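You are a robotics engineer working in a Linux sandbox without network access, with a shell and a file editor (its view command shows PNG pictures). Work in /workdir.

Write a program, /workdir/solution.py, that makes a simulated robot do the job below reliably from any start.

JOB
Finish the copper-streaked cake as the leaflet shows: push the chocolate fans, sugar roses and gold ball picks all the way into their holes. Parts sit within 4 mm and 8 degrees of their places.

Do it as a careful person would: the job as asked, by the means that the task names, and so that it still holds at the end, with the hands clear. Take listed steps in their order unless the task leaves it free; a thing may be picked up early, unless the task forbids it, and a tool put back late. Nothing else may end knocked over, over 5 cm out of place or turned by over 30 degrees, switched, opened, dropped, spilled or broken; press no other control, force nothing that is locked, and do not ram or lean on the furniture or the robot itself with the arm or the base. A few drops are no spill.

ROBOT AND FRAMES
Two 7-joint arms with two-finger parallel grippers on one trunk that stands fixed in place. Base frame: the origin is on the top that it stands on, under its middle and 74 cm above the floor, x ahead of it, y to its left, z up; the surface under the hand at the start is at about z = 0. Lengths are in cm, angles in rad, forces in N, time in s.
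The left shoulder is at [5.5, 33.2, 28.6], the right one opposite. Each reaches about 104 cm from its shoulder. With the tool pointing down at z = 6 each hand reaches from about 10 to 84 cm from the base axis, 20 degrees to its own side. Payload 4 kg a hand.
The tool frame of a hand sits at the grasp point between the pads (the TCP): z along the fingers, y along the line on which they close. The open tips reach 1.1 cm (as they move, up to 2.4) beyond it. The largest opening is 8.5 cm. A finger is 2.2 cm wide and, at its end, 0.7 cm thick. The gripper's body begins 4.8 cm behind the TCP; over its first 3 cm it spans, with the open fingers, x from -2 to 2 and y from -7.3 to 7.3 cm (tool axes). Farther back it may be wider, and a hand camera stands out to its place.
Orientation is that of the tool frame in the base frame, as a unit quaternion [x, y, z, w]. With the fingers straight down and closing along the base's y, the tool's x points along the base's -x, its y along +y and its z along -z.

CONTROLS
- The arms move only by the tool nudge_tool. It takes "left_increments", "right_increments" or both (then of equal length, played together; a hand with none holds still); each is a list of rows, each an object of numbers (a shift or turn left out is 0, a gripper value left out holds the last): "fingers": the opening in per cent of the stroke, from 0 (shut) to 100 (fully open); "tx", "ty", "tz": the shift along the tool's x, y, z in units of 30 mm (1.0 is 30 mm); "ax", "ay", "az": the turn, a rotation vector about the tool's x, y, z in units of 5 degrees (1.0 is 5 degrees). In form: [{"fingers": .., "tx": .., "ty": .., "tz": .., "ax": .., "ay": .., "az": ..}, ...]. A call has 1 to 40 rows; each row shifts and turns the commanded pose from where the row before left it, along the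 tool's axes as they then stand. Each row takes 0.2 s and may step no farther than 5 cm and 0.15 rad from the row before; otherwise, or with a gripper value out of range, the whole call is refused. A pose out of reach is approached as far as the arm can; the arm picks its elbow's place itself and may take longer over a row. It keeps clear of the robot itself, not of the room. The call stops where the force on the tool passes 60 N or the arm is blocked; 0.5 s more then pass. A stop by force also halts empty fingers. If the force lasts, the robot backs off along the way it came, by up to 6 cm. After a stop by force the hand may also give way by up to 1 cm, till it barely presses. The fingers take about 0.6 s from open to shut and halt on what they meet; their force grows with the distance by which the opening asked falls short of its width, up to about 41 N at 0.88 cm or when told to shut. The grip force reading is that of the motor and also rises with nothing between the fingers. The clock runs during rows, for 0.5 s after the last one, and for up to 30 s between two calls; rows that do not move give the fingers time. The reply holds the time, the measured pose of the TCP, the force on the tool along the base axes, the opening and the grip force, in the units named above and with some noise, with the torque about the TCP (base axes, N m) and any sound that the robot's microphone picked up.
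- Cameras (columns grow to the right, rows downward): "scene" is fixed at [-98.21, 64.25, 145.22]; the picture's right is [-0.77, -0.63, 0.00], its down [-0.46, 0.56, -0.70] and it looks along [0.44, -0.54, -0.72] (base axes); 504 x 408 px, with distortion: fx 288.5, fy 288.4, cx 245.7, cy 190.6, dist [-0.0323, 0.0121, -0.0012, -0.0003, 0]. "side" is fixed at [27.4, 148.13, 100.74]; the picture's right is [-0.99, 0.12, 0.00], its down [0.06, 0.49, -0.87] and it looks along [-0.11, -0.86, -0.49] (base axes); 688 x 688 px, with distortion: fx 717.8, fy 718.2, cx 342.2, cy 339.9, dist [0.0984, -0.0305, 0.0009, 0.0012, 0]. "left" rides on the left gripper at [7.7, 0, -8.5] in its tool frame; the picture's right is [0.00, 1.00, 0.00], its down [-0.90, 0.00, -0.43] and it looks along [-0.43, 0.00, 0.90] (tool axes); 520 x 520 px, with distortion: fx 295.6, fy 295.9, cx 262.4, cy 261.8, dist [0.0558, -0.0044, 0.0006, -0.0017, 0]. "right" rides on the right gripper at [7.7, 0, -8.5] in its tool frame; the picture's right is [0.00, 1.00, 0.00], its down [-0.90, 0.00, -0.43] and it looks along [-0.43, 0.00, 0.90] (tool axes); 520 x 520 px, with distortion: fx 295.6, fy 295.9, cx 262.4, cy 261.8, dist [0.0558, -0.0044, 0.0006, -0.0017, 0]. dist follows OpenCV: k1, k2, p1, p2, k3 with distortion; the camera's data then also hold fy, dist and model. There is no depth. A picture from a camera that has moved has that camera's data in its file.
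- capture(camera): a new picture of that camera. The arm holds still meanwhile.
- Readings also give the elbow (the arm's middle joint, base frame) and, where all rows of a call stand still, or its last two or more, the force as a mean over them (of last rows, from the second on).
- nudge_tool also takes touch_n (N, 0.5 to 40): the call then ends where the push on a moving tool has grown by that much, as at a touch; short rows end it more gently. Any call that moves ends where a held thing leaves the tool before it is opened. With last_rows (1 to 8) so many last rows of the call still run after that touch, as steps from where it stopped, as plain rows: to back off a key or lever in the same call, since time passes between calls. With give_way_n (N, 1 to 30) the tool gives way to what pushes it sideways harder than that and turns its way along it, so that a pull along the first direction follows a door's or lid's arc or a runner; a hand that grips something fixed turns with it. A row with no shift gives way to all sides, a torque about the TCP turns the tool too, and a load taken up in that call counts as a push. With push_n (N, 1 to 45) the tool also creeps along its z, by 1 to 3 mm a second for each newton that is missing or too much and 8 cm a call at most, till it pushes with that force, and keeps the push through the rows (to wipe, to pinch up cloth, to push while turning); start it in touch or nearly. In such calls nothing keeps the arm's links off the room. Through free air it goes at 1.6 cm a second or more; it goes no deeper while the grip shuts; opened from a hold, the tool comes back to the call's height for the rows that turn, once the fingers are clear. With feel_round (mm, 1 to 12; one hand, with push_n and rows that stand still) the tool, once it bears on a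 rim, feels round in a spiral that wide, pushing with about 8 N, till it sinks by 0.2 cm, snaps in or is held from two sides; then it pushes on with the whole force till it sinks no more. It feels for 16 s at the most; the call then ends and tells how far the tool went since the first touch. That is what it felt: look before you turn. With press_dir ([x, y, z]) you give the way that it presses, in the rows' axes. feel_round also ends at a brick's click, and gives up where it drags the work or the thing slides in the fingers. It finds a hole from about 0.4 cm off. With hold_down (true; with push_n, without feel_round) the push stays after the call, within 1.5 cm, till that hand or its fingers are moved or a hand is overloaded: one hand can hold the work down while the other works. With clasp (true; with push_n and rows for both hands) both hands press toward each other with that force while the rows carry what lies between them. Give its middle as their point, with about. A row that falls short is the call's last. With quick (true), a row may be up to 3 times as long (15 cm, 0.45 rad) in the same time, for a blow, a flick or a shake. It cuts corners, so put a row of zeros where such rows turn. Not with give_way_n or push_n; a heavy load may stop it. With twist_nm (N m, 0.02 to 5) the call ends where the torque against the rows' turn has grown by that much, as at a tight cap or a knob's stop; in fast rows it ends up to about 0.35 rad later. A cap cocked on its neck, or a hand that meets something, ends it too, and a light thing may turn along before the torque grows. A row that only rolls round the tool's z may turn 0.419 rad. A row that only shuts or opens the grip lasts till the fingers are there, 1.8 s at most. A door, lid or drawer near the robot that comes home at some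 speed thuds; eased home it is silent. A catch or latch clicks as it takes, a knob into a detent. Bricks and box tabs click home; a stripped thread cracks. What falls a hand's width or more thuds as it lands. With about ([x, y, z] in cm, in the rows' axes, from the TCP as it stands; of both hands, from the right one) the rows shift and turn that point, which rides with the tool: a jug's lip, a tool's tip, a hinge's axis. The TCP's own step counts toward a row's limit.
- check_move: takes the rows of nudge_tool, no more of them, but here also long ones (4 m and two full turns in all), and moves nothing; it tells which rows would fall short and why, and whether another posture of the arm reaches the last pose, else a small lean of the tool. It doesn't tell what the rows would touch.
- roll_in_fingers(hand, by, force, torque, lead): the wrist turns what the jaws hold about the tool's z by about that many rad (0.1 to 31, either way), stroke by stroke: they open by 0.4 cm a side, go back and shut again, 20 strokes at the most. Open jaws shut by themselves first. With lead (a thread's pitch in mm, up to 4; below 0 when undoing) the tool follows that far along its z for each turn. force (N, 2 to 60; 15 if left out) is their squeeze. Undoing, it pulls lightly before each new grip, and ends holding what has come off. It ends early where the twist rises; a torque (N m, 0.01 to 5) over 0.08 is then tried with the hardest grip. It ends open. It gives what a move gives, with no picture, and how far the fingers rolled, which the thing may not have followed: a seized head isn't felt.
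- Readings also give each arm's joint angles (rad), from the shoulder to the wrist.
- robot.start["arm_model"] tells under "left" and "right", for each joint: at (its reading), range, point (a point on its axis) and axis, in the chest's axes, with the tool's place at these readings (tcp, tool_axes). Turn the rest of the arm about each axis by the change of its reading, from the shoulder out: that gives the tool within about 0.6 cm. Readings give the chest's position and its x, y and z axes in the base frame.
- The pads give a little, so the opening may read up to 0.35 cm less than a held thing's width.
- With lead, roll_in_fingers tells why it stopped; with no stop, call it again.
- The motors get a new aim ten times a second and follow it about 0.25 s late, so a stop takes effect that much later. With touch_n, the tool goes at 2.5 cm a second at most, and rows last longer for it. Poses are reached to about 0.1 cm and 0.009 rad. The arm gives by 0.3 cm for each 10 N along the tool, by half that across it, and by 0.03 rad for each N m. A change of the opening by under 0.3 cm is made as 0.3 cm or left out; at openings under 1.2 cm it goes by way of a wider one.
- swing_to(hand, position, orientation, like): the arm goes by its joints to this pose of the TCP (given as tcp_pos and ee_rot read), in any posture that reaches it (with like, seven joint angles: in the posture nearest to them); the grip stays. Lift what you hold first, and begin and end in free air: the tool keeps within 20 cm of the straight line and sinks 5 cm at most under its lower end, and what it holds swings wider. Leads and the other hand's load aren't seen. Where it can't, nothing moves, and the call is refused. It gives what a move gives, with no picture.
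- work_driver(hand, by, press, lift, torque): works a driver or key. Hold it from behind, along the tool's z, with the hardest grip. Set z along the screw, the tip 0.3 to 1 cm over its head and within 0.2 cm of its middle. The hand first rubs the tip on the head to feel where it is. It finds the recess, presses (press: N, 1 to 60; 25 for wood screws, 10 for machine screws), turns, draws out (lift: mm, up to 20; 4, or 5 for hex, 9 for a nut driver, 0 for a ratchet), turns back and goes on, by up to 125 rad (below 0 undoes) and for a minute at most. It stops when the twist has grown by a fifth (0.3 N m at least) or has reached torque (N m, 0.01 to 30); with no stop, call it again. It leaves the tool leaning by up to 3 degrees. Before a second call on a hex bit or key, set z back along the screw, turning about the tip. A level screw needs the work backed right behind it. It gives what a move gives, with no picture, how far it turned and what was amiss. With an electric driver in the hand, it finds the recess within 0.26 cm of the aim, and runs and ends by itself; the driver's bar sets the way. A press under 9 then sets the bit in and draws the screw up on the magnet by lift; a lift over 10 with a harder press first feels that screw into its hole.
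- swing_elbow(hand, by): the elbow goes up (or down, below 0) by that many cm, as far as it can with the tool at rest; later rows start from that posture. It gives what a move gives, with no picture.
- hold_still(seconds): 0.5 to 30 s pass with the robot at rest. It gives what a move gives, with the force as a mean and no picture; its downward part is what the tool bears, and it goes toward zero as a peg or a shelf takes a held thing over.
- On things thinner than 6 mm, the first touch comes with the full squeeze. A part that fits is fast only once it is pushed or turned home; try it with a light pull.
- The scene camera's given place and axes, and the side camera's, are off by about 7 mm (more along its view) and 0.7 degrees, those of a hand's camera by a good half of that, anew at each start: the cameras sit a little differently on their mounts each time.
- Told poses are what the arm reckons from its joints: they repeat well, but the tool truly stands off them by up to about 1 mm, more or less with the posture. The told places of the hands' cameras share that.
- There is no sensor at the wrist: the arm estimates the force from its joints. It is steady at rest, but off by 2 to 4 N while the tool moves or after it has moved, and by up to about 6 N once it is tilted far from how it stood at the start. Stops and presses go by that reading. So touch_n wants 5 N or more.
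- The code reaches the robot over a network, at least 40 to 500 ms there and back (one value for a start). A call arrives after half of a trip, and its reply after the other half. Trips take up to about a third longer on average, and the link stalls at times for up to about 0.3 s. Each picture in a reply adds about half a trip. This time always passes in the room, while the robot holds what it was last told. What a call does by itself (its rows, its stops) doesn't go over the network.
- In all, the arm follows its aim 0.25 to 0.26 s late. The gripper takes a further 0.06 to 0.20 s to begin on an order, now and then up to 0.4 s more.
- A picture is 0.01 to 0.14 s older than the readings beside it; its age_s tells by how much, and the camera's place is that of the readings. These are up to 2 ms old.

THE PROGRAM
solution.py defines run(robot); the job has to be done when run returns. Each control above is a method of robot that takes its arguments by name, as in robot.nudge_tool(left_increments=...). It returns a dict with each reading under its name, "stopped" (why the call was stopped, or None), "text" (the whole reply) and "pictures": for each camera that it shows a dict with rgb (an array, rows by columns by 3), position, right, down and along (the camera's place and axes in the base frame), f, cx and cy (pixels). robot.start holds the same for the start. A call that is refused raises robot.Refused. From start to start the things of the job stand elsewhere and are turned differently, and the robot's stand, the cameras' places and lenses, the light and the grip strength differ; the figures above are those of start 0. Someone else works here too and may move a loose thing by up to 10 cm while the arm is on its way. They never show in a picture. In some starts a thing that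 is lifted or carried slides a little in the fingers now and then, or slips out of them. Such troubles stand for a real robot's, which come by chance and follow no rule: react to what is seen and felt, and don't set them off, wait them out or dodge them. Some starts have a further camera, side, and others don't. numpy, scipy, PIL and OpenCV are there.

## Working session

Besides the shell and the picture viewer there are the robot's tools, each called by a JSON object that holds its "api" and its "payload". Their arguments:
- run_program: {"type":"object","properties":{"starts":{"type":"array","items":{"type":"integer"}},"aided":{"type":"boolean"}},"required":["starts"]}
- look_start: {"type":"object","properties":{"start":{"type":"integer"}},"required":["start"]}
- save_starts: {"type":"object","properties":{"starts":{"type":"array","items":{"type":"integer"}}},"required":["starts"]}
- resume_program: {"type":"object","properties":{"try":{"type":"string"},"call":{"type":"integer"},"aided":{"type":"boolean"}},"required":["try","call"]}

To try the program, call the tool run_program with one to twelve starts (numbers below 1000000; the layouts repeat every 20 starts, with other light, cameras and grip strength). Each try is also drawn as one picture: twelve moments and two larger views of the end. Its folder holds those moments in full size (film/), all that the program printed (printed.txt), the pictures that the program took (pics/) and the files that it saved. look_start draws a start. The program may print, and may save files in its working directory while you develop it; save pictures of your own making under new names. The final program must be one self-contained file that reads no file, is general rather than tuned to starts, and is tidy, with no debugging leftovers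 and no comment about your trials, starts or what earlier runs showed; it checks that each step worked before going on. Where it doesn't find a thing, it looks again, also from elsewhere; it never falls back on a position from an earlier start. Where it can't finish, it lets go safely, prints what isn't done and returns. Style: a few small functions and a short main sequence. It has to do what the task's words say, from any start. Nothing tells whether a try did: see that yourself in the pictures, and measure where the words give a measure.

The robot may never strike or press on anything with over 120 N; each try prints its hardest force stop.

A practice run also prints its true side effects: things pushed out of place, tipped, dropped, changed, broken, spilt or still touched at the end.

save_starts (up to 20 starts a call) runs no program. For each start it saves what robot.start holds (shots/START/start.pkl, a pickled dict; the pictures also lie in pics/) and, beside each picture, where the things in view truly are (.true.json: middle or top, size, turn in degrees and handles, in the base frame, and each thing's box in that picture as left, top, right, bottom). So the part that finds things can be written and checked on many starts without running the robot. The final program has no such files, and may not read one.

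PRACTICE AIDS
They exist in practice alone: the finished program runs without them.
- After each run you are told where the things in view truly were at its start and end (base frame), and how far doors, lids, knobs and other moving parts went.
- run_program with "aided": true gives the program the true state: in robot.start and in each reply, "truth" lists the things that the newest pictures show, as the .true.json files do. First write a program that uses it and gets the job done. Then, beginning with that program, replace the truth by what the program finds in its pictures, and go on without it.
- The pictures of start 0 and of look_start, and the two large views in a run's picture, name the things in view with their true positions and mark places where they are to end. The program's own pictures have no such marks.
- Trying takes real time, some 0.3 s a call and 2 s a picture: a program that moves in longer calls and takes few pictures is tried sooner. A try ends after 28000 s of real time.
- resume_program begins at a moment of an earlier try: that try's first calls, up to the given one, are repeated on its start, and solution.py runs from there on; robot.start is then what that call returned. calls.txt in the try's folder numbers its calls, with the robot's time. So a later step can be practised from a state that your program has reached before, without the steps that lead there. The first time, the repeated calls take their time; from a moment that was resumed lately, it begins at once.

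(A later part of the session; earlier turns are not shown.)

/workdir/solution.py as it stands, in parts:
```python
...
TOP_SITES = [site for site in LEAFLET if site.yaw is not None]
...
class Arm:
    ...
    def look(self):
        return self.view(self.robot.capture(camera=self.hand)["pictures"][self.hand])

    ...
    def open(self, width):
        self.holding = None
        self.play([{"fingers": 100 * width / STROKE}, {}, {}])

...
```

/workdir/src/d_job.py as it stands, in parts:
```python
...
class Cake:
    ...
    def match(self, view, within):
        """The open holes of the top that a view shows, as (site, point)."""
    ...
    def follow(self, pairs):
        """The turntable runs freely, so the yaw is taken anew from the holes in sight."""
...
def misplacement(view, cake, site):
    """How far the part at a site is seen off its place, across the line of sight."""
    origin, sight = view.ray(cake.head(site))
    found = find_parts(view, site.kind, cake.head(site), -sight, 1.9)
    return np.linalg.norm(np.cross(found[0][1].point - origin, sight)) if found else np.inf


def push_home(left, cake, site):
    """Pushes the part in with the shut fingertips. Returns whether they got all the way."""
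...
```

View /tmp/a.png

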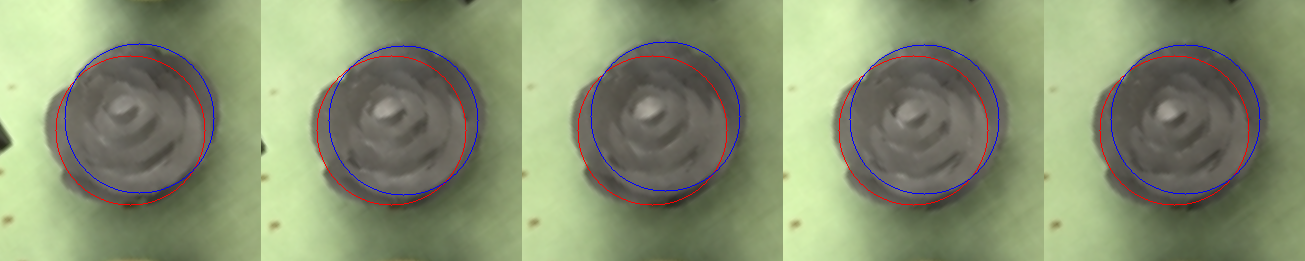

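```bash
cd /workdir; ls src dev; md5sum solution.py /tmp/final_v8.py; wc -l solution.py; cat dev/build.sh
```

```text
dev:
align.py
build.sh
cal.py
clear.py
debug.py
kin.py
lg.py
lib0.py
lib1.py
mont.py
res.py
t1.py
t2.py
util.py

src:
a_head.py
b_vision.py
c_arm.py
d_job.py
1de81edc45a73202faf751392b27f2c6  solution.py
1de81edc45a73202faf751392b27f2c6  /tmp/final_v8.py
1071 solution.py
cd /workdir; cat src/a_head.py src/b_vision.py src/c_arm.py src/d_job.py > solution.py
[ "$1" = final ] || cat dev/debug.py >> solution.py
python -c "import ast;ast.parse(open('solution.py').read())"; wc -l solution.py
```

```bash
cd /workdir; cat src/d_job.py
```

```text
# ---------------------------------------------------------------- the cake

class Cake:
    """Where the middle of the cake's top is, how the cake is turned, and what it carries."""

    def __init__(self, centre):
        self.centre, self.yaw, self.filled = centre, 0.0, []

    def mouth(self, site):
        return self.centre + spin(self.yaw * Z) @ site.hole

    def normal(self, site):
        return Z if site in TOP_SITES else unit((self.mouth(site) - self.centre) * [1, 1, 0])

    def head(self, site):
        return self.mouth(site) + (site.kind.length - HOLE_DEPTH) * self.normal(site)

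    def match(self, view, within):
        """The open holes of the top that a view shows, as (site, point)."""
        pairs = []
        for hole in find_holes(view, self.centre, Z, 9.0):
            site = min(TOP_SITES, key=lambda site: distance(self.mouth(site), hole))
            if distance(self.mouth(site), hole) < within and site not in self.filled:
                pairs.append((site, hole))
        return pairs

    def follow(self, pairs):
        """The turntable runs freely, so the yaw is taken anew from the holes in sight."""
        def arm(point):
            return complex(*(point - self.centre)[:2])

        turns = [arm(hole) * arm(self.mouth(site)).conjugate() for site, hole in pairs]
        self.yaw += np.angle(sum(turns), deg=True)


def find_yaw(view, cake):
    """The yaw at which the leaflet's holes and the parts set so far fit the marks on the icing."""
    icing = has_colour(view.picture["rgb"] * np.float32(view.gains), "cake")
    marks = cv2.GaussianBlur(np.float32(~icing), (0, 0), 4)
    offsets = np.array([cake.head(site) if site in cake.filled else cake.mouth(site)
                        for site in TOP_SITES]) - cake.centre
    fits = []
    for turn in range(360):
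        pixels = view.project(cake.centre + offsets @ spin(turn * Z).T)
        fits.append(np.sqrt(ndimage.map_coordinates(marks, pixels.T[::-1], order=1)).sum())
    return wrap(cake.yaw + np.argmax(ndimage.gaussian_filter1d(fits, 3, mode="wrap")))


def locate_cake(left, cake):
    """Looks straight down on the cake for its middle and its yaw."""
    for _ in range(4):
        left.travel(*viewpoint(cake.centre, facing(-180, -10), 24))
        view = left.look()
        found = find_cake(view, cake.centre[2])
        if not found:
            raise Trouble("the cake is not in sight")
        middle = found[0][1]
        shift = distance(middle, cake.centre)
        if shift > 0.5:
            cake.centre = middle
        if shift < 1.5:
            break
    cake.yaw = find_yaw(view, cake)
    cake.follow(cake.match(view, 1.0))


def calibrate(left, cake):
    """Solves for the camera's mount and the cake's pose, from the fingertips and the holes.

    It begins with the shut fingers at the station, and then views the holes from all round.
    """
    left.move((cake.centre + STATION + FINGERTIP * Z, facing(-180)))
    own = left.look()
    corner = left.position + left.axes @ FINGER_CORNER
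    corner_pixel = own.project(find_stem(own, corner, -Z, FINGER_THICKNESS)[0])
    sightings = []

    def misfit(guess):
        left.mount, cake.centre, cake.yaw = guess[:6], guess[6:9], guess[9]
        gaps = [left.view(picture).project(np.array([cake.mouth(site) for site in sites])) - pixels
                for picture, sites, pixels in sightings]
        gaps.append([8 * (left.view(own.picture).project(corner) - corner_pixel)])
        return np.r_[np.concatenate(gaps).ravel(), 0.4 * left.mount]

    left.travel(*viewpoint(cake.centre, facing(-180), 20))
    for lean in [(-180, 0, 0), (-90, 0, 0), (-90, 25, 0), (-180, 0, 25), (-180, 30, 0),
                 (-180, 0, -25), (-270, 25, 0), (-270, 0, 0)]:
        left.move(viewpoint(cake.centre, facing(*lean), 20))
        view = left.look()
        pairs = cake.match(view, 1.7)
        if len(pairs) >= 4:
            sites, holes = zip(*pairs)
            sightings.append((view.picture, sites, view.project(np.array(holes))))
            best = least_squares(misfit, np.r_[left.mount, cake.centre, cake.yaw], loss="soft_l1").x
            error = np.abs(misfit(best)).mean()
    if len(sightings) < 5 or error > 1.0:
        raise Trouble("the cake's holes do not match the leaflet")


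def turn_cake(left, cake, yaw):
    """Presses the shut fingertips on the turntable's rim and leads it round to that yaw."""
    def on_rim(angle, lift):
        axes = facing(angle - 180, 20)
        corner = cake.centre + spin(angle * Z) @ [RIM_RADIUS, 0, lift - RIM_DROP]
        return corner - axes @ [FINGER_HALF_WIDTH, 0, FINGERTIP], axes

    for _ in range(6):
        locate_cake(left, cake)
        stroke = np.clip(wrap(yaw - cake.yaw), -85, 85)
        if abs(stroke) < 8:
            return
        angles = RIM_AZIMUTH + stroke * np.linspace(-0.5, 0.5, int(abs(stroke) / 5) + 2)
        left.open(0)
        left.travel(*on_rim(angles[0], 1.2))
        left.feel_down(1.7)
        left.play(left.rows([on_rim(angle, 0) for angle in angles[1:]], 4.0), push_n=10)
        left.move(on_rim(angles[-1], 3))
    raise Trouble("the turntable does not follow")


# ---------------------------------------------------------------- taking a part

# point: where it is to be gripped; heading: of a fan's top edge.
Part = namedtuple("Part", "kind point heading")


def scan(left, reach):
    """Pictures of the table along a line in front of the left arm."""
    pictures = []
    for y in (60, 30, 0):
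        left.travel(np.array([reach, y, TRAVEL_HEIGHT]), facing(-180))
        pictures.append(left.look().picture)
    return pictures


def find_parts(view, kind, centre, normal, span):
    """Parts of a kind about a point and at its height, as (score, Part), the clearest first."""
    rise = kind.outline * Z
    if kind is FAN:
        return [(0.6, Part(kind, point - rise, heading))
                for point, heading in find_fans(view, centre + rise, span)]
    return [(score, Part(kind, view.on_plane(point, centre + rise, Z) - rise, None))
            for score, point in find_heads(view, kind, centre + rise, normal, span)]


def take_stock(left, cake, pictures):
    """The parts that stand in the racks."""
    seen, stock = [], []
    for view in map(left.view, pictures):
        for kind in (FAN, LARGE, SMALL, PINK, WHITE):
            height = cake.centre[2] + RACK_FLOOR + kind.length
            seen += find_parts(view, kind, np.r_[view.origin[:2] - [3, 0], height], Z, 20)
    for score, part in sorted(seen, key=lambda item: -item[0]):
        off_cake = distance(part.point[:2], cake.centre[:2]) > RIM_RADIUS + 2
        if score > 0.4 and off_cake and all(distance(part.point, o.point) > 2.5 for o in stock):
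            stock.append(part)
    return stock


def choose_part(left, cake, kind, stock):
    """The next part of a kind. If none is known, the table is searched from several lines."""
    for reach in (20, 28, 36):
        if all(part.kind is not kind for part in stock):
            stock[:] = take_stock(left, cake, scan(left, reach))
    parts = [part for part in stock if part.kind is kind]
    if not parts:
        raise Lacking(f"no {kind.name} stands ready")
    return max(parts, key=lambda part: distance(part.point, left.shoulder))


def grip_point(kind):
    return (FINGERTIP - kind.inset) * Z


def grasp_axes(left, cake, site, part):
    """Upright and turned as for setting; leaning for the cake's side or close to the shoulder."""
    if site in SIDE_SITES or np.linalg.norm(left.wrist(part.point + Z, facing(0))) < 25.5:
        return facing(azimuth(left.shoulder - part.point), 15)
    yaw = site.yaw + cake.yaw
    if part.kind is FAN:
        yaw = part.heading + 180 * round((yaw - part.heading) / 180)
    return facing(yaw)


def pick(left, cake, site, part):
    """Takes a part out of its rack. Returns how it should lie in the fingers."""
    kind = part.kind

    def over(lift):
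        axes = grasp_axes(left, cake, site, part)
        return part.point + lift * Z - axes @ grip_point(kind), axes

    left.open(kind.width + 1.4)
    left.travel(*over(4.5))
    for higher in (7.0, 5.5, 8.5, 6.5):
        view, expected = left.look(), part.point
        found = find_parts(view, kind, expected, unit(view.origin - expected), 2.0)
        part = found[0][1] if found else part
        if found and distance(expected, part.point) < 0.6:
            break
        left.move(over(4.5 if found else higher))
    else:
        raise Missing(f"the {kind.name} is not where it was")
    left.move(over(1.5))
    left.move(over(0), step=1.0)
    left.take(kind)
    way = -left.axes[2]
    return Hold(kind, grip_point(kind) + kind.length * way, way, None)


def lay_down(left, cake):
    """Lowers a held part to the board and lets go of it."""
    reach = grip_point(left.holding) + left.holding.length * Z
    left.travel(cake.centre + LAY_BY + reach, facing(-180))
    left.feel_down(4.2)
    left.open(STROKE / 2)


def regrip(left, cake, hold):
    """Stands a fan that has slid far out on the board, and takes a deep hold of it again."""
    axes = facing(-180) @ spin(turn_between(hold.way, Z))
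    left.move((cake.centre + FOOTHOLD - axes @ hold.tip, axes))
    left.feel_down(3.5)
    left.open(hold.kind.width + 0.5)
    left.move((left.position - hold.overhang * Z, axes), step=0.5)
    left.take(hold.kind)
    return hold._replace(tip=hold.tip - hold.overhang * hold.way)


# ---------------------------------------------------------------- measuring a held part

class Hold(namedtuple("Hold", "kind tip way view")):
    """The stem's end and direction, and the left camera's view of the part, in the tool frame."""

    @property
    def head(self):
        return self.tip - self.kind.length * self.way

    @property
    def overhang(self):
        """How far the part has slid out of the fingers."""
        return (self.head - grip_point(self.kind)) @ self.way

    def slide(self, view):
        """By how many pixels the part has moved in a later view."""
        top, middle = self.view.project(np.array([self.tip, self.head]))
        scale = view.picture["f"] / distance(self.head, LENS)
        radius = scale * max(self.kind.width / 2, self.kind.crown)
        half = 4 if self.kind is FAN else 0.7 * radius
        strip = [middle[0] - half, top[1] - 4], [middle[0] + half + 1, middle[1] + radius + 4]
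        return picture_shift(self.view, view, np.round(strip).astype(int))

    def showing(self, view):
        """The same hold, with the picture of a later view."""
        later = copy(self.view)
        later.picture = view.picture
        return self._replace(view=later)

    def checked(self, view, pixels):
        if self.slide(view) > pixels:
            raise Trouble("the part has slid in the fingers")
        return self.showing(view)


class Station:
    """A spot in free air where the right camera measures what the left hand shows it."""

    def __init__(self, left, right, spot):
        """Points the right camera at the spot and sets it true on the left fingertips."""
        self.left, self.right, self.spot = left, right, spot
        self.other_spots = cycle([spot - 1.5 * X, spot + 1.5 * X, spot])
        position, axes = viewpoint(spot, facing(-90, -70), 15, off_axis=15)
        right.mount = np.zeros(6)
        right.travel(position + 12 * Z, axes)
        right.move((position, axes))
        left.open(0)
        left.travel(*self.show(FINGERTIP * Z, Z, -180))
        right.gains = white_balance([right.look().picture])
        view = right.look().seen_from(left)
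        edge = np.array([0, np.sign(view.origin[1]) * FINGER_THICKNESS, FINGERTIP])
        origin, sight = view.ray(find_stem(view, edge, Z, FINGER_HALF_WIDTH)[0])
        right.mount[:3] += view.axes.T @ (edge - origin - sight * (sight @ (edge - origin)))

    def show(self, point, way, yaw):
        """The pose that has a point of the tool frame at the spot, with that way leaning down."""
        axes = spin(-STATION_LEAN * X) @ facing(yaw) @ spin(turn_between(way, Z))
        return self.spot - axes @ point, axes

    def sight(self, guess, half_width):
        """The ray to the stem's end and the normal of its plane, in the left tool's frame."""
        view = self.right.look().seen_from(self.left)
        for slide in (0.0, 2.2):
            with suppress(Trouble):
                end, upper = find_stem(view, guess.tip + slide * guess.way, guess.way, half_width)
                return *view.ray(end), unit(np.cross(end - view.origin, upper - view.origin))
        self.spot = next(self.other_spots)
        raise Trouble("the right camera does not make out the stem")

    def measure(self, guess):
        """Shows the held part from two sides, to find how its stem lies."""
        left, (along_x, along_y) = self.left, guess.kind.stem
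        left.travel(*self.show(guess.tip, guess.way, -90))
        first_eye, _, first_normal = self.sight(guess, along_y)
        left.move(self.show(guess.tip, guess.way, -180))
        view = left.look().seen_from(left)
        eye, sight, normal = self.sight(guess, along_x)
        tip = eye + sight * (first_normal @ (first_eye - eye)) / (first_normal @ sight)
        way = unit(np.cross(first_normal, normal))
        return Hold(guess.kind, tip, way * np.sign(way @ guess.way), view)


def follow_ball(hold, view, with_stem):
    """The hold after a ball has run along the pads. Its stem, where it shows, gives its swing."""
    length, view = hold.kind.length, hold.showing(view).view
    now, before = (find_held_ball(v, hold.kind, hold.head) for v in (view, hold.view))
    head, way = hold.head + (now - before) * Z, hold.way
    if with_stem:
        end, _ = find_stem(view, head + length * way, way, hold.kind.stem[1], span=1.6)
        eye, sight = view.ray(end - 0.12 * way)  # glare makes a lit stem look longer
        across = eye + sight * (sight @ (head - eye)) - head
        way = unit(across + sight * np.sqrt(max(length ** 2 - across @ across, 0)))
    return Hold(hold.kind, head + length * way, way, view)


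# ---------------------------------------------------------------- setting a part

def setting_axes(cake, site, way):
    """The hand's axes that put a stem, lying that way in the tool frame, along the site's hole."""
    normal = cake.normal(site)
    if site in TOP_SITES:
        axes = facing(site.yaw + cake.yaw)
    else:  # rolled, to keep the last joint off its stop
        axes = spin(35 * normal) @ facing(azimuth(normal), -75)
    return spin(turn_between(axes @ way, -normal)) @ axes


def side_waypoints(cake, site, pose):
    """From an upright hand over the table down to one beside a pose at the cake's side."""
    normal = cake.normal(site)
    above = np.r_[(cake.mouth(site) + 11 * normal)[:2], TRAVEL_HEIGHT]
    beside = pose[0] + 3 * normal + 5 * np.cross(Z, normal) + 2 * Z
    return (above, facing(-180)), (beside, pose[1])


def sight_hole(view, cake, site, within):
    mouth = cake.mouth(site)
    holes = find_holes(view, mouth, cake.normal(site), within)
    hole = min(holes, key=lambda hole: distance(hole, mouth), default=None)
    if hole is None or distance(hole, mouth) > within:
        raise Missing("the hole is not in sight")
    return hole


def stem_pose(cake, site, hold, point):
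    """The pose that has the stem's end at a point, lined up with the site's hole."""
    axes = setting_axes(cake, site, hold.way)
    return point - axes @ hold.tip, axes


def hover(cake, site, hold):
    """The pose with the stem before its hole, but a little aside so as not to hide it."""
    position, axes = stem_pose(cake, site, hold, cake.mouth(site) + 2.6 * cake.normal(site))
    return position - (site.kind.stem[0] + 0.2) * axes[:, 0], axes


def approach(left, cake, site, hold):
    """Brings the stem before its hole. Returns the hole's mouth as seen from there."""
    if site in TOP_SITES:
        left.travel(*hover(cake, site, hold))
        view = left.look()
        cake.follow(cake.match(view, 1.2))
        return sight_hole(view, cake, site, 0.5)
    above, beside = side_waypoints(cake, site, hover(cake, site, hold))
    left.untwist()
    left.travel(*above)
    left.move(beside)
    view = left.look()
    mouth = sight_hole(view, cake, site, 1.8)
    first_ray = view.ray(mouth)
    cake.follow([(site, mouth)])
    left.move(hover(cake, site, hold))
    view = left.look()
    mouth = nearest_point([first_ray, view.ray(sight_hole(view, cake, site, 0.6))])
    cake.follow([(site, mouth)])
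    return mouth


def line_up(left, cake, site, hold, mouth, follow):
    """Brings the stem's end up to the mouth. With follow, it allows for a ball that has slid."""
    for _ in range(4):
        view = left.look()
        if follow and site.kind in BALLS and hold.slide(view) > 0.8:
            hold = follow_ball(hold, view, with_stem=site in SIDE_SITES)
        hold = hold.checked(view, 0.8)
        for gap in (1.2, 0.4):
            left.move(stem_pose(cake, site, hold, mouth + gap * cake.normal(site)), step=0.35)
        view = left.look()
        if hold.slide(view) <= 0.8:
            return hold.showing(view)
        left.move(hover(cake, site, hold), step=1.0)
    raise Trouble("the part keeps sliding in the fingers")


def withdraw(left, cake, site):
    """Backs off along the hole's axis, and from the cake's side on up to an upright hand."""
    normal = cake.normal(site)
    height = (left.position + FINGERTIP * left.axes[:, 2] - cake.mouth(site)) @ normal
    pose = left.position + max(5.5 - height, 0) * normal, left.axes
    left.move(pose, step=1.0)
    if site in SIDE_SITES:
        left.move(*side_waypoints(cake, site, pose)[::-1])


def insert(left, cake, site, hold, mouth):
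    """Leads the stem in by small steps, and lets go where it is home or binds well inside."""
    normal = cake.normal(site)
    corner = np.array([FINGER_HALF_WIDTH, site.kind.width / 2 + FINGER_THICKNESS])
    bare = (hold.tip - FINGERTIP * Z) @ hold.way - corner @ abs(hold.way[:2])
    deepest = min(HOLE_DEPTH - 0.05, bare - 0.1)
    steps = (0.05, 0.2, 0.4, 0.7, 1.0, 1.3, 1.7, 2.1)
    depths = [depth for depth in steps if depth < deepest] + [deepest]
    poses = [stem_pose(cake, site, hold, mouth - depth * normal) for depth in depths]
    free = left.force @ normal
    for stage in (poses[:3], poses[3:4]):
        if not left.creep(stage, normal, free + 3.5):
            raise Trouble("the stem meets resistance")
        entered = hold.checked(left.look(), 2.5)
    left.creep(poses[4:], normal, free + 4.5)
    entered.checked(left.look(), 15)
    left.open(site.kind.width + 0.45)
    left.move((left.position + 4 * normal, left.axes), step=1.0)


def misplacement(view, cake, site):
    """How far the part at a site is seen off its place, across the line of sight."""
    origin, sight = view.ray(cake.head(site))
    found = find_parts(view, site.kind, cake.head(site), -sight, 1.9)
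    return np.linalg.norm(np.cross(found[0][1].point - origin, sight)) if found else np.inf


def push_home(left, cake, site):
    """Pushes the part in with the shut fingertips. Returns whether they got all the way."""
    normal, axes = cake.normal(site), setting_axes(cake, site, Z)
    home = cake.head(site) + (site.kind.crown + FINGERTIP - 0.1) * normal
    back = normal - 0.3 * Z * (site in SIDE_SITES)  # a rising push lifts a stem that droops
    left.move((home + 2.5 * back, axes))
    left.open(0)
    gaps = (2.0, 1.7, 1.4, 1.15, 0.9, 0.65, 0.45, 0.3, 0.2, 0.1, 0.0)
    left.creep([(home + gap * back, axes) for gap in gaps], normal, left.force @ normal + 5)
    shortfall = (left.position - home) @ normal
    left.move((home + 3 * normal, axes), step=1.0)
    left.open(site.kind.width + 0.45)
    return shortfall < 0.25


def see_home(left, cake, site):
    """Looks at the part just set and pushes it on if need be. Returns whether it sits home.

    On top its weight takes it the rest of the way; in the cake's side it always needs a push.
    """
    driven = site in TOP_SITES
    for _ in range(5):
        off = misplacement(left.look(), cake, site)
        if driven and off < 0.45:
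            return True
        if off < np.inf:
            driven = push_home(left, cake, site)
        else:
            left.move((left.position + 1.0 * cake.normal(site), left.axes))
    return False


def set_part(left, station, cake, site, hold):
    """Measures the held part and sets it, beginning anew whenever a step goes amiss."""
    for attempt in range(10):
        try:
            hold = station.measure(hold)
            if site.kind is FAN and hold.overhang > 1.6:
                hold = regrip(left, cake, hold)
                hold = station.measure(hold)
            try:
                mouth = approach(left, cake, site, hold)
                hold = line_up(left, cake, site, hold, mouth, site in SIDE_SITES or attempt > 1)
                insert(left, cake, site, hold, mouth)
                cake.filled.append(site)
                return see_home(left, cake, site)
            finally:
                withdraw(left, cake, site)
        except Trouble as trouble:
            if not left.holding:
                raise
            print(f"{site.kind.name}: {trouble}; trying again")
            if isinstance(trouble, Missing):
                locate_cake(left, cake)
    lay_down(left, cake)
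    return False


def fill(left, station, cake, site, stock):
    """Fetches a part for a site and sets it. Returns whether it was seen sitting home."""
    for _ in range(6):
        try:
            part = choose_part(left, cake, site.kind, stock)
            hold = pick(left, cake, site, part)
            stock[:] = [other for other in stock if other is not part]
            return set_part(left, station, cake, site, hold)
        except Trouble as trouble:
            print(f"{site.kind.name}: {trouble}")
            if left.holding:
                lay_down(left, cake)
            if site in cake.filled or isinstance(trouble, Lacking):
                break
            if isinstance(trouble, Missing):
                stock.clear()
    return False


# ---------------------------------------------------------------- the main sequence

def prepare(left, right):
    """Finds the cake and the parts, and sets both cameras true."""
    right.ease_wrist()
    right.travel(RIGHT_ASIDE, facing(-90))
    for reach in (20, 32, 44):
        try:
            left.untwist()
            pictures = scan(left, reach)
            left.gains = white_balance(pictures)
            found = [top for p in pictures for top in find_cake(left.view(p), CAKE_HEIGHT)]
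            if not found:
                raise Missing("the cake is not in sight")
            cake = Cake(max(found, key=lambda top: top[0])[1])
            locate_cake(left, cake)
            station = Station(left, right, cake.centre + STATION)
            calibrate(left, cake)
            return cake, station, take_stock(left, cake, pictures)
        except Trouble as trouble:
            print(trouble)
    raise Trouble("the work could not be sighted")


def clear(arm):
    try:
        arm.move((np.r_[arm.position[:2], TRAVEL_HEIGHT], arm.axes))
    except Trouble as trouble:
        print(f"The {arm.hand} hand is not clear: {trouble}")


def run(robot):
    left, right = Arm(robot, "left"), Arm(robot, "right")
    done = []
    try:
        cake, station, stock = prepare(left, right)
        first_yaw = cake.yaw
        done += [site for site in TOP_SITES if fill(left, station, cake, site, stock)]
        turn_cake(left, cake, SIDE_AZIMUTH - azimuth(np.sum([s.hole for s in SIDE_SITES], axis=0)))
        done += [site for site in SIDE_SITES if fill(left, station, cake, site, stock)]
        turn_cake(left, cake, first_yaw)
    except Trouble as trouble:
        print(f"Stopped early: {trouble}")
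    clear(left)
    clear(right)
    for number, site in enumerate(LEAFLET, 1):
        if site not in done:
            print(f"Not done: part {number} of the leaflet, a {site.kind.name}")
```

```bash
cd /workdir; cp -r src /tmp/src_v8; python - <<'E'
p='src/d_job.py'
s=open(p).read()
old='''    driven = site in TOP_SITES
    for _ in range(5):
        off = misplacement(left.look(), cake, site)
        if driven and off < 0.45:
            return True
        if off < np.inf:
            driven = push_home(left, cake, site)
        else:
'''
new='''    on_top = site in TOP_SITES
    driven, allowed = on_top, 0.45
    for _ in range(5):
        view = left.look()
        if on_top:
            cake.follow(cake.match(view, 1.0))
        off = misplacement(view, cake, site)
        if driven and off < allowed:
            return True
        if off < np.inf:
            driven = push_home(left, cake, site)
            allowed = 0.65 if on_top else allowed  # the push has gauged its height
        else:
'''
assert old in s
open(p,'w').write(s.replace(old,new))
E
sh dev/build.sh final; awk 'length>100' solution.py; python -m pyflakes solution.py 2>&1 | head; cp solution.py /tmp/final_v9.py; sed -n 1,140p solution.py
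```

```text
1076 solution.py
python3.13: No module named pyflakes
"""Decorate the cake as its leaflet shows.

The left hand does the work and finds things with its own camera. The right hand's camera
measures how each part's stem lies in the fingers. Lengths are in cm, angles in degrees.
"""
from collections import namedtuple
from contextlib import suppress
from copy import copy
from itertools import cycle

import cv2
import numpy as np
from scipy import ndimage
from scipy.optimize import least_squares
from scipy.spatial.transform import Rotation

X, Y, Z = np.eye(3)

# ---------------------------------------------------------------- the job, as on the leaflet

# width: across the fingers; ask: the opening that holds it without harm; length: from the
# gripped point to the stem's end; crown, outline: from that point up to the top and to the
# outline that a camera sees; inset: of that point behind the fingertips; stem: half the size
# of the stem along the tool's x and y.
Kind = namedtuple("Kind", "name colour width ask length crown outline inset stem")
FAN = Kind("chocolate fan", "copper", 0.4, 0.0, 6.4, 1.4, 0.6, 2.3, (0.75, 0.2))
LARGE = Kind("large ball pick", "gold", 3.2, 2.75, 4.3, 1.6, 0.0, 0.8, (0.25, 0.25))
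SMALL = Kind("small ball pick", "gold", 2.0, 1.58, 3.7, 1.0, 0.0, 0.65, (0.25, 0.25))
PINK = Kind("pink rose", "pink", 3.3, 2.8, 4.3, 0.8, -0.55, 1.0, (0.25, 0.25))
WHITE = Kind("white rose", "white", 3.3, 2.8, 4.3, 0.8, -0.45, 1.0, (0.25, 0.25))
BALLS = (LARGE, SMALL)

# hole: from the middle of the cake's top, with the fans toward x; yaw: of the hand, such that
# the fingers pass between the parts set before (None for the holes in the cake's side).
Site = namedtuple("Site", "kind hole yaw")
LEAFLET = [
    Site(FAN, (5.8, 3.3, 0), -242),
    Site(FAN, (5.8, -3.3, 0), -298),
    Site(LARGE, (1.2, 6.8, 0), -195),
    Site(LARGE, (1.2, -2.3, 0), -195),
    Site(WHITE, (1.0, 2.3, 0), -127),
    Site(PINK, (-3.8, 5.8, 0), -187),
    Site(PINK, (0.6, -6.9, 0), -127),
    Site(SMALL, (-3.8, 0.8, 0), -125),
    Site(SMALL, (-4.0, -5.4, 0), -190),
    Site(SMALL, (-7.4, 2.6, 0), -168),
    Site(SMALL, (-9.47, 3.83, -6.7), None),
    Site(SMALL, (-9.34, -4.16, -4.3), None),
]
TOP_SITES = [site for site in LEAFLET if site.yaw is not None]
SIDE_SITES = [site for site in LEAFLET if site.yaw is None]

CAKE_WIDTH = 20.0
CAKE_HEIGHT = 16.5  # of its top over the table: a first guess, then measured
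HOLE_DEPTH = 2.6
RIM_RADIUS, RIM_DROP = 13.3, 12.4  # the turntable's rim, from the middle of the cake's top
RACK_FLOOR = -15.15  # height of the stems' ends in the racks, from the cake's top

# Free spots over the bare board, from the middle of the cake's top.
STATION = (9.0, -34.0, -8.5)  # where a held part is measured
FOOTHOLD = (10.0, -21.0, -13.5)  # below which a fan is stood for a new grip
LAY_BY = (10.0, 27.0, -11.7)  # below which a part that cannot be set is left

# ---------------------------------------------------------------- the robot

FINGERTIP = 2.4  # beyond the TCP, at small openings
FINGER_HALF_WIDTH, FINGER_THICKNESS = 1.1, 0.58
FINGER_CORNER = np.array([1.1, 0.0, 2.07])  # the rounded tips' end, seen by the hand's camera
STROKE = 8.5
ROW_KEYS = ("tx", "ty", "tz", "ax", "ay", "az")
LENS = np.array([7.68, 0.0, -8.45])  # a hand camera's place in its tool frame
TRAVEL_HEIGHT = 29.5  # clears the decorated cake below and the shelf above
UPRIGHT_REACH = np.array([14.5, 27.0])  # of the left hand, with its upper arm standing upright
RIGHT_ASIDE = np.array([36.0, -16.0, TRAVEL_HEIGHT])  # out of the left hand's way
STATION_LEAN = 25.0  # of a stem toward the right camera, so that the fingers do not hide it
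SIDE_AZIMUTH, RIM_AZIMUTH = 104.0, 43.0  # where the left hand can work at the side and the rim


class Trouble(Exception):
    """A step did not work out."""


class Slipped(Trouble):
    """The part has left the fingers."""


class Missing(Trouble):
    """Something is not where it was expected."""


class Lacking(Trouble):
    """A search of the whole table has not turned up the part."""


# ---------------------------------------------------------------- geometry

def unit(vector):
    return vector / np.linalg.norm(vector)


def distance(one, other):
    return np.linalg.norm(one - other)


def wrap(angle):
    return (angle + 180) % 360 - 180


def azimuth(vector):
    return np.degrees(np.arctan2(vector[1], vector[0]))


def spin(vector):
    """The rotation matrix of a rotation vector given in degrees."""
    return Rotation.from_rotvec(vector, degrees=True).as_matrix()


def turn_between(start, end):
    """The shortest rotation vector that takes one direction to another."""
    axis = np.cross(start, end)
    sine = np.linalg.norm(axis)
    return axis * np.degrees(np.arctan2(sine, start @ end)) / max(sine, 1e-9)


def facing(yaw, pitch=0.0, roll=0.0):
    """Tool axes with the fingers down; pitch leans the wrist toward the camera's side."""
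    lean = Rotation.from_euler("ZYX", [yaw, -pitch, roll], degrees=True)
    return lean.as_matrix() @ np.diag([-1.0, 1.0, -1.0])


def plane_axes(normal):
    """Two unit vectors across a normal, as rows; x and y for a level plane."""
    return spin(turn_between(Z, normal)).T[:2]


def nearest_point(rays):
    """The point nearest to rays given as (origin, direction)."""
    across = [np.eye(3) - np.outer(way, way) for _, way in rays]
    return np.linalg.solve(sum(across), sum(a @ origin for a, (origin, _) in zip(across, rays)))
```

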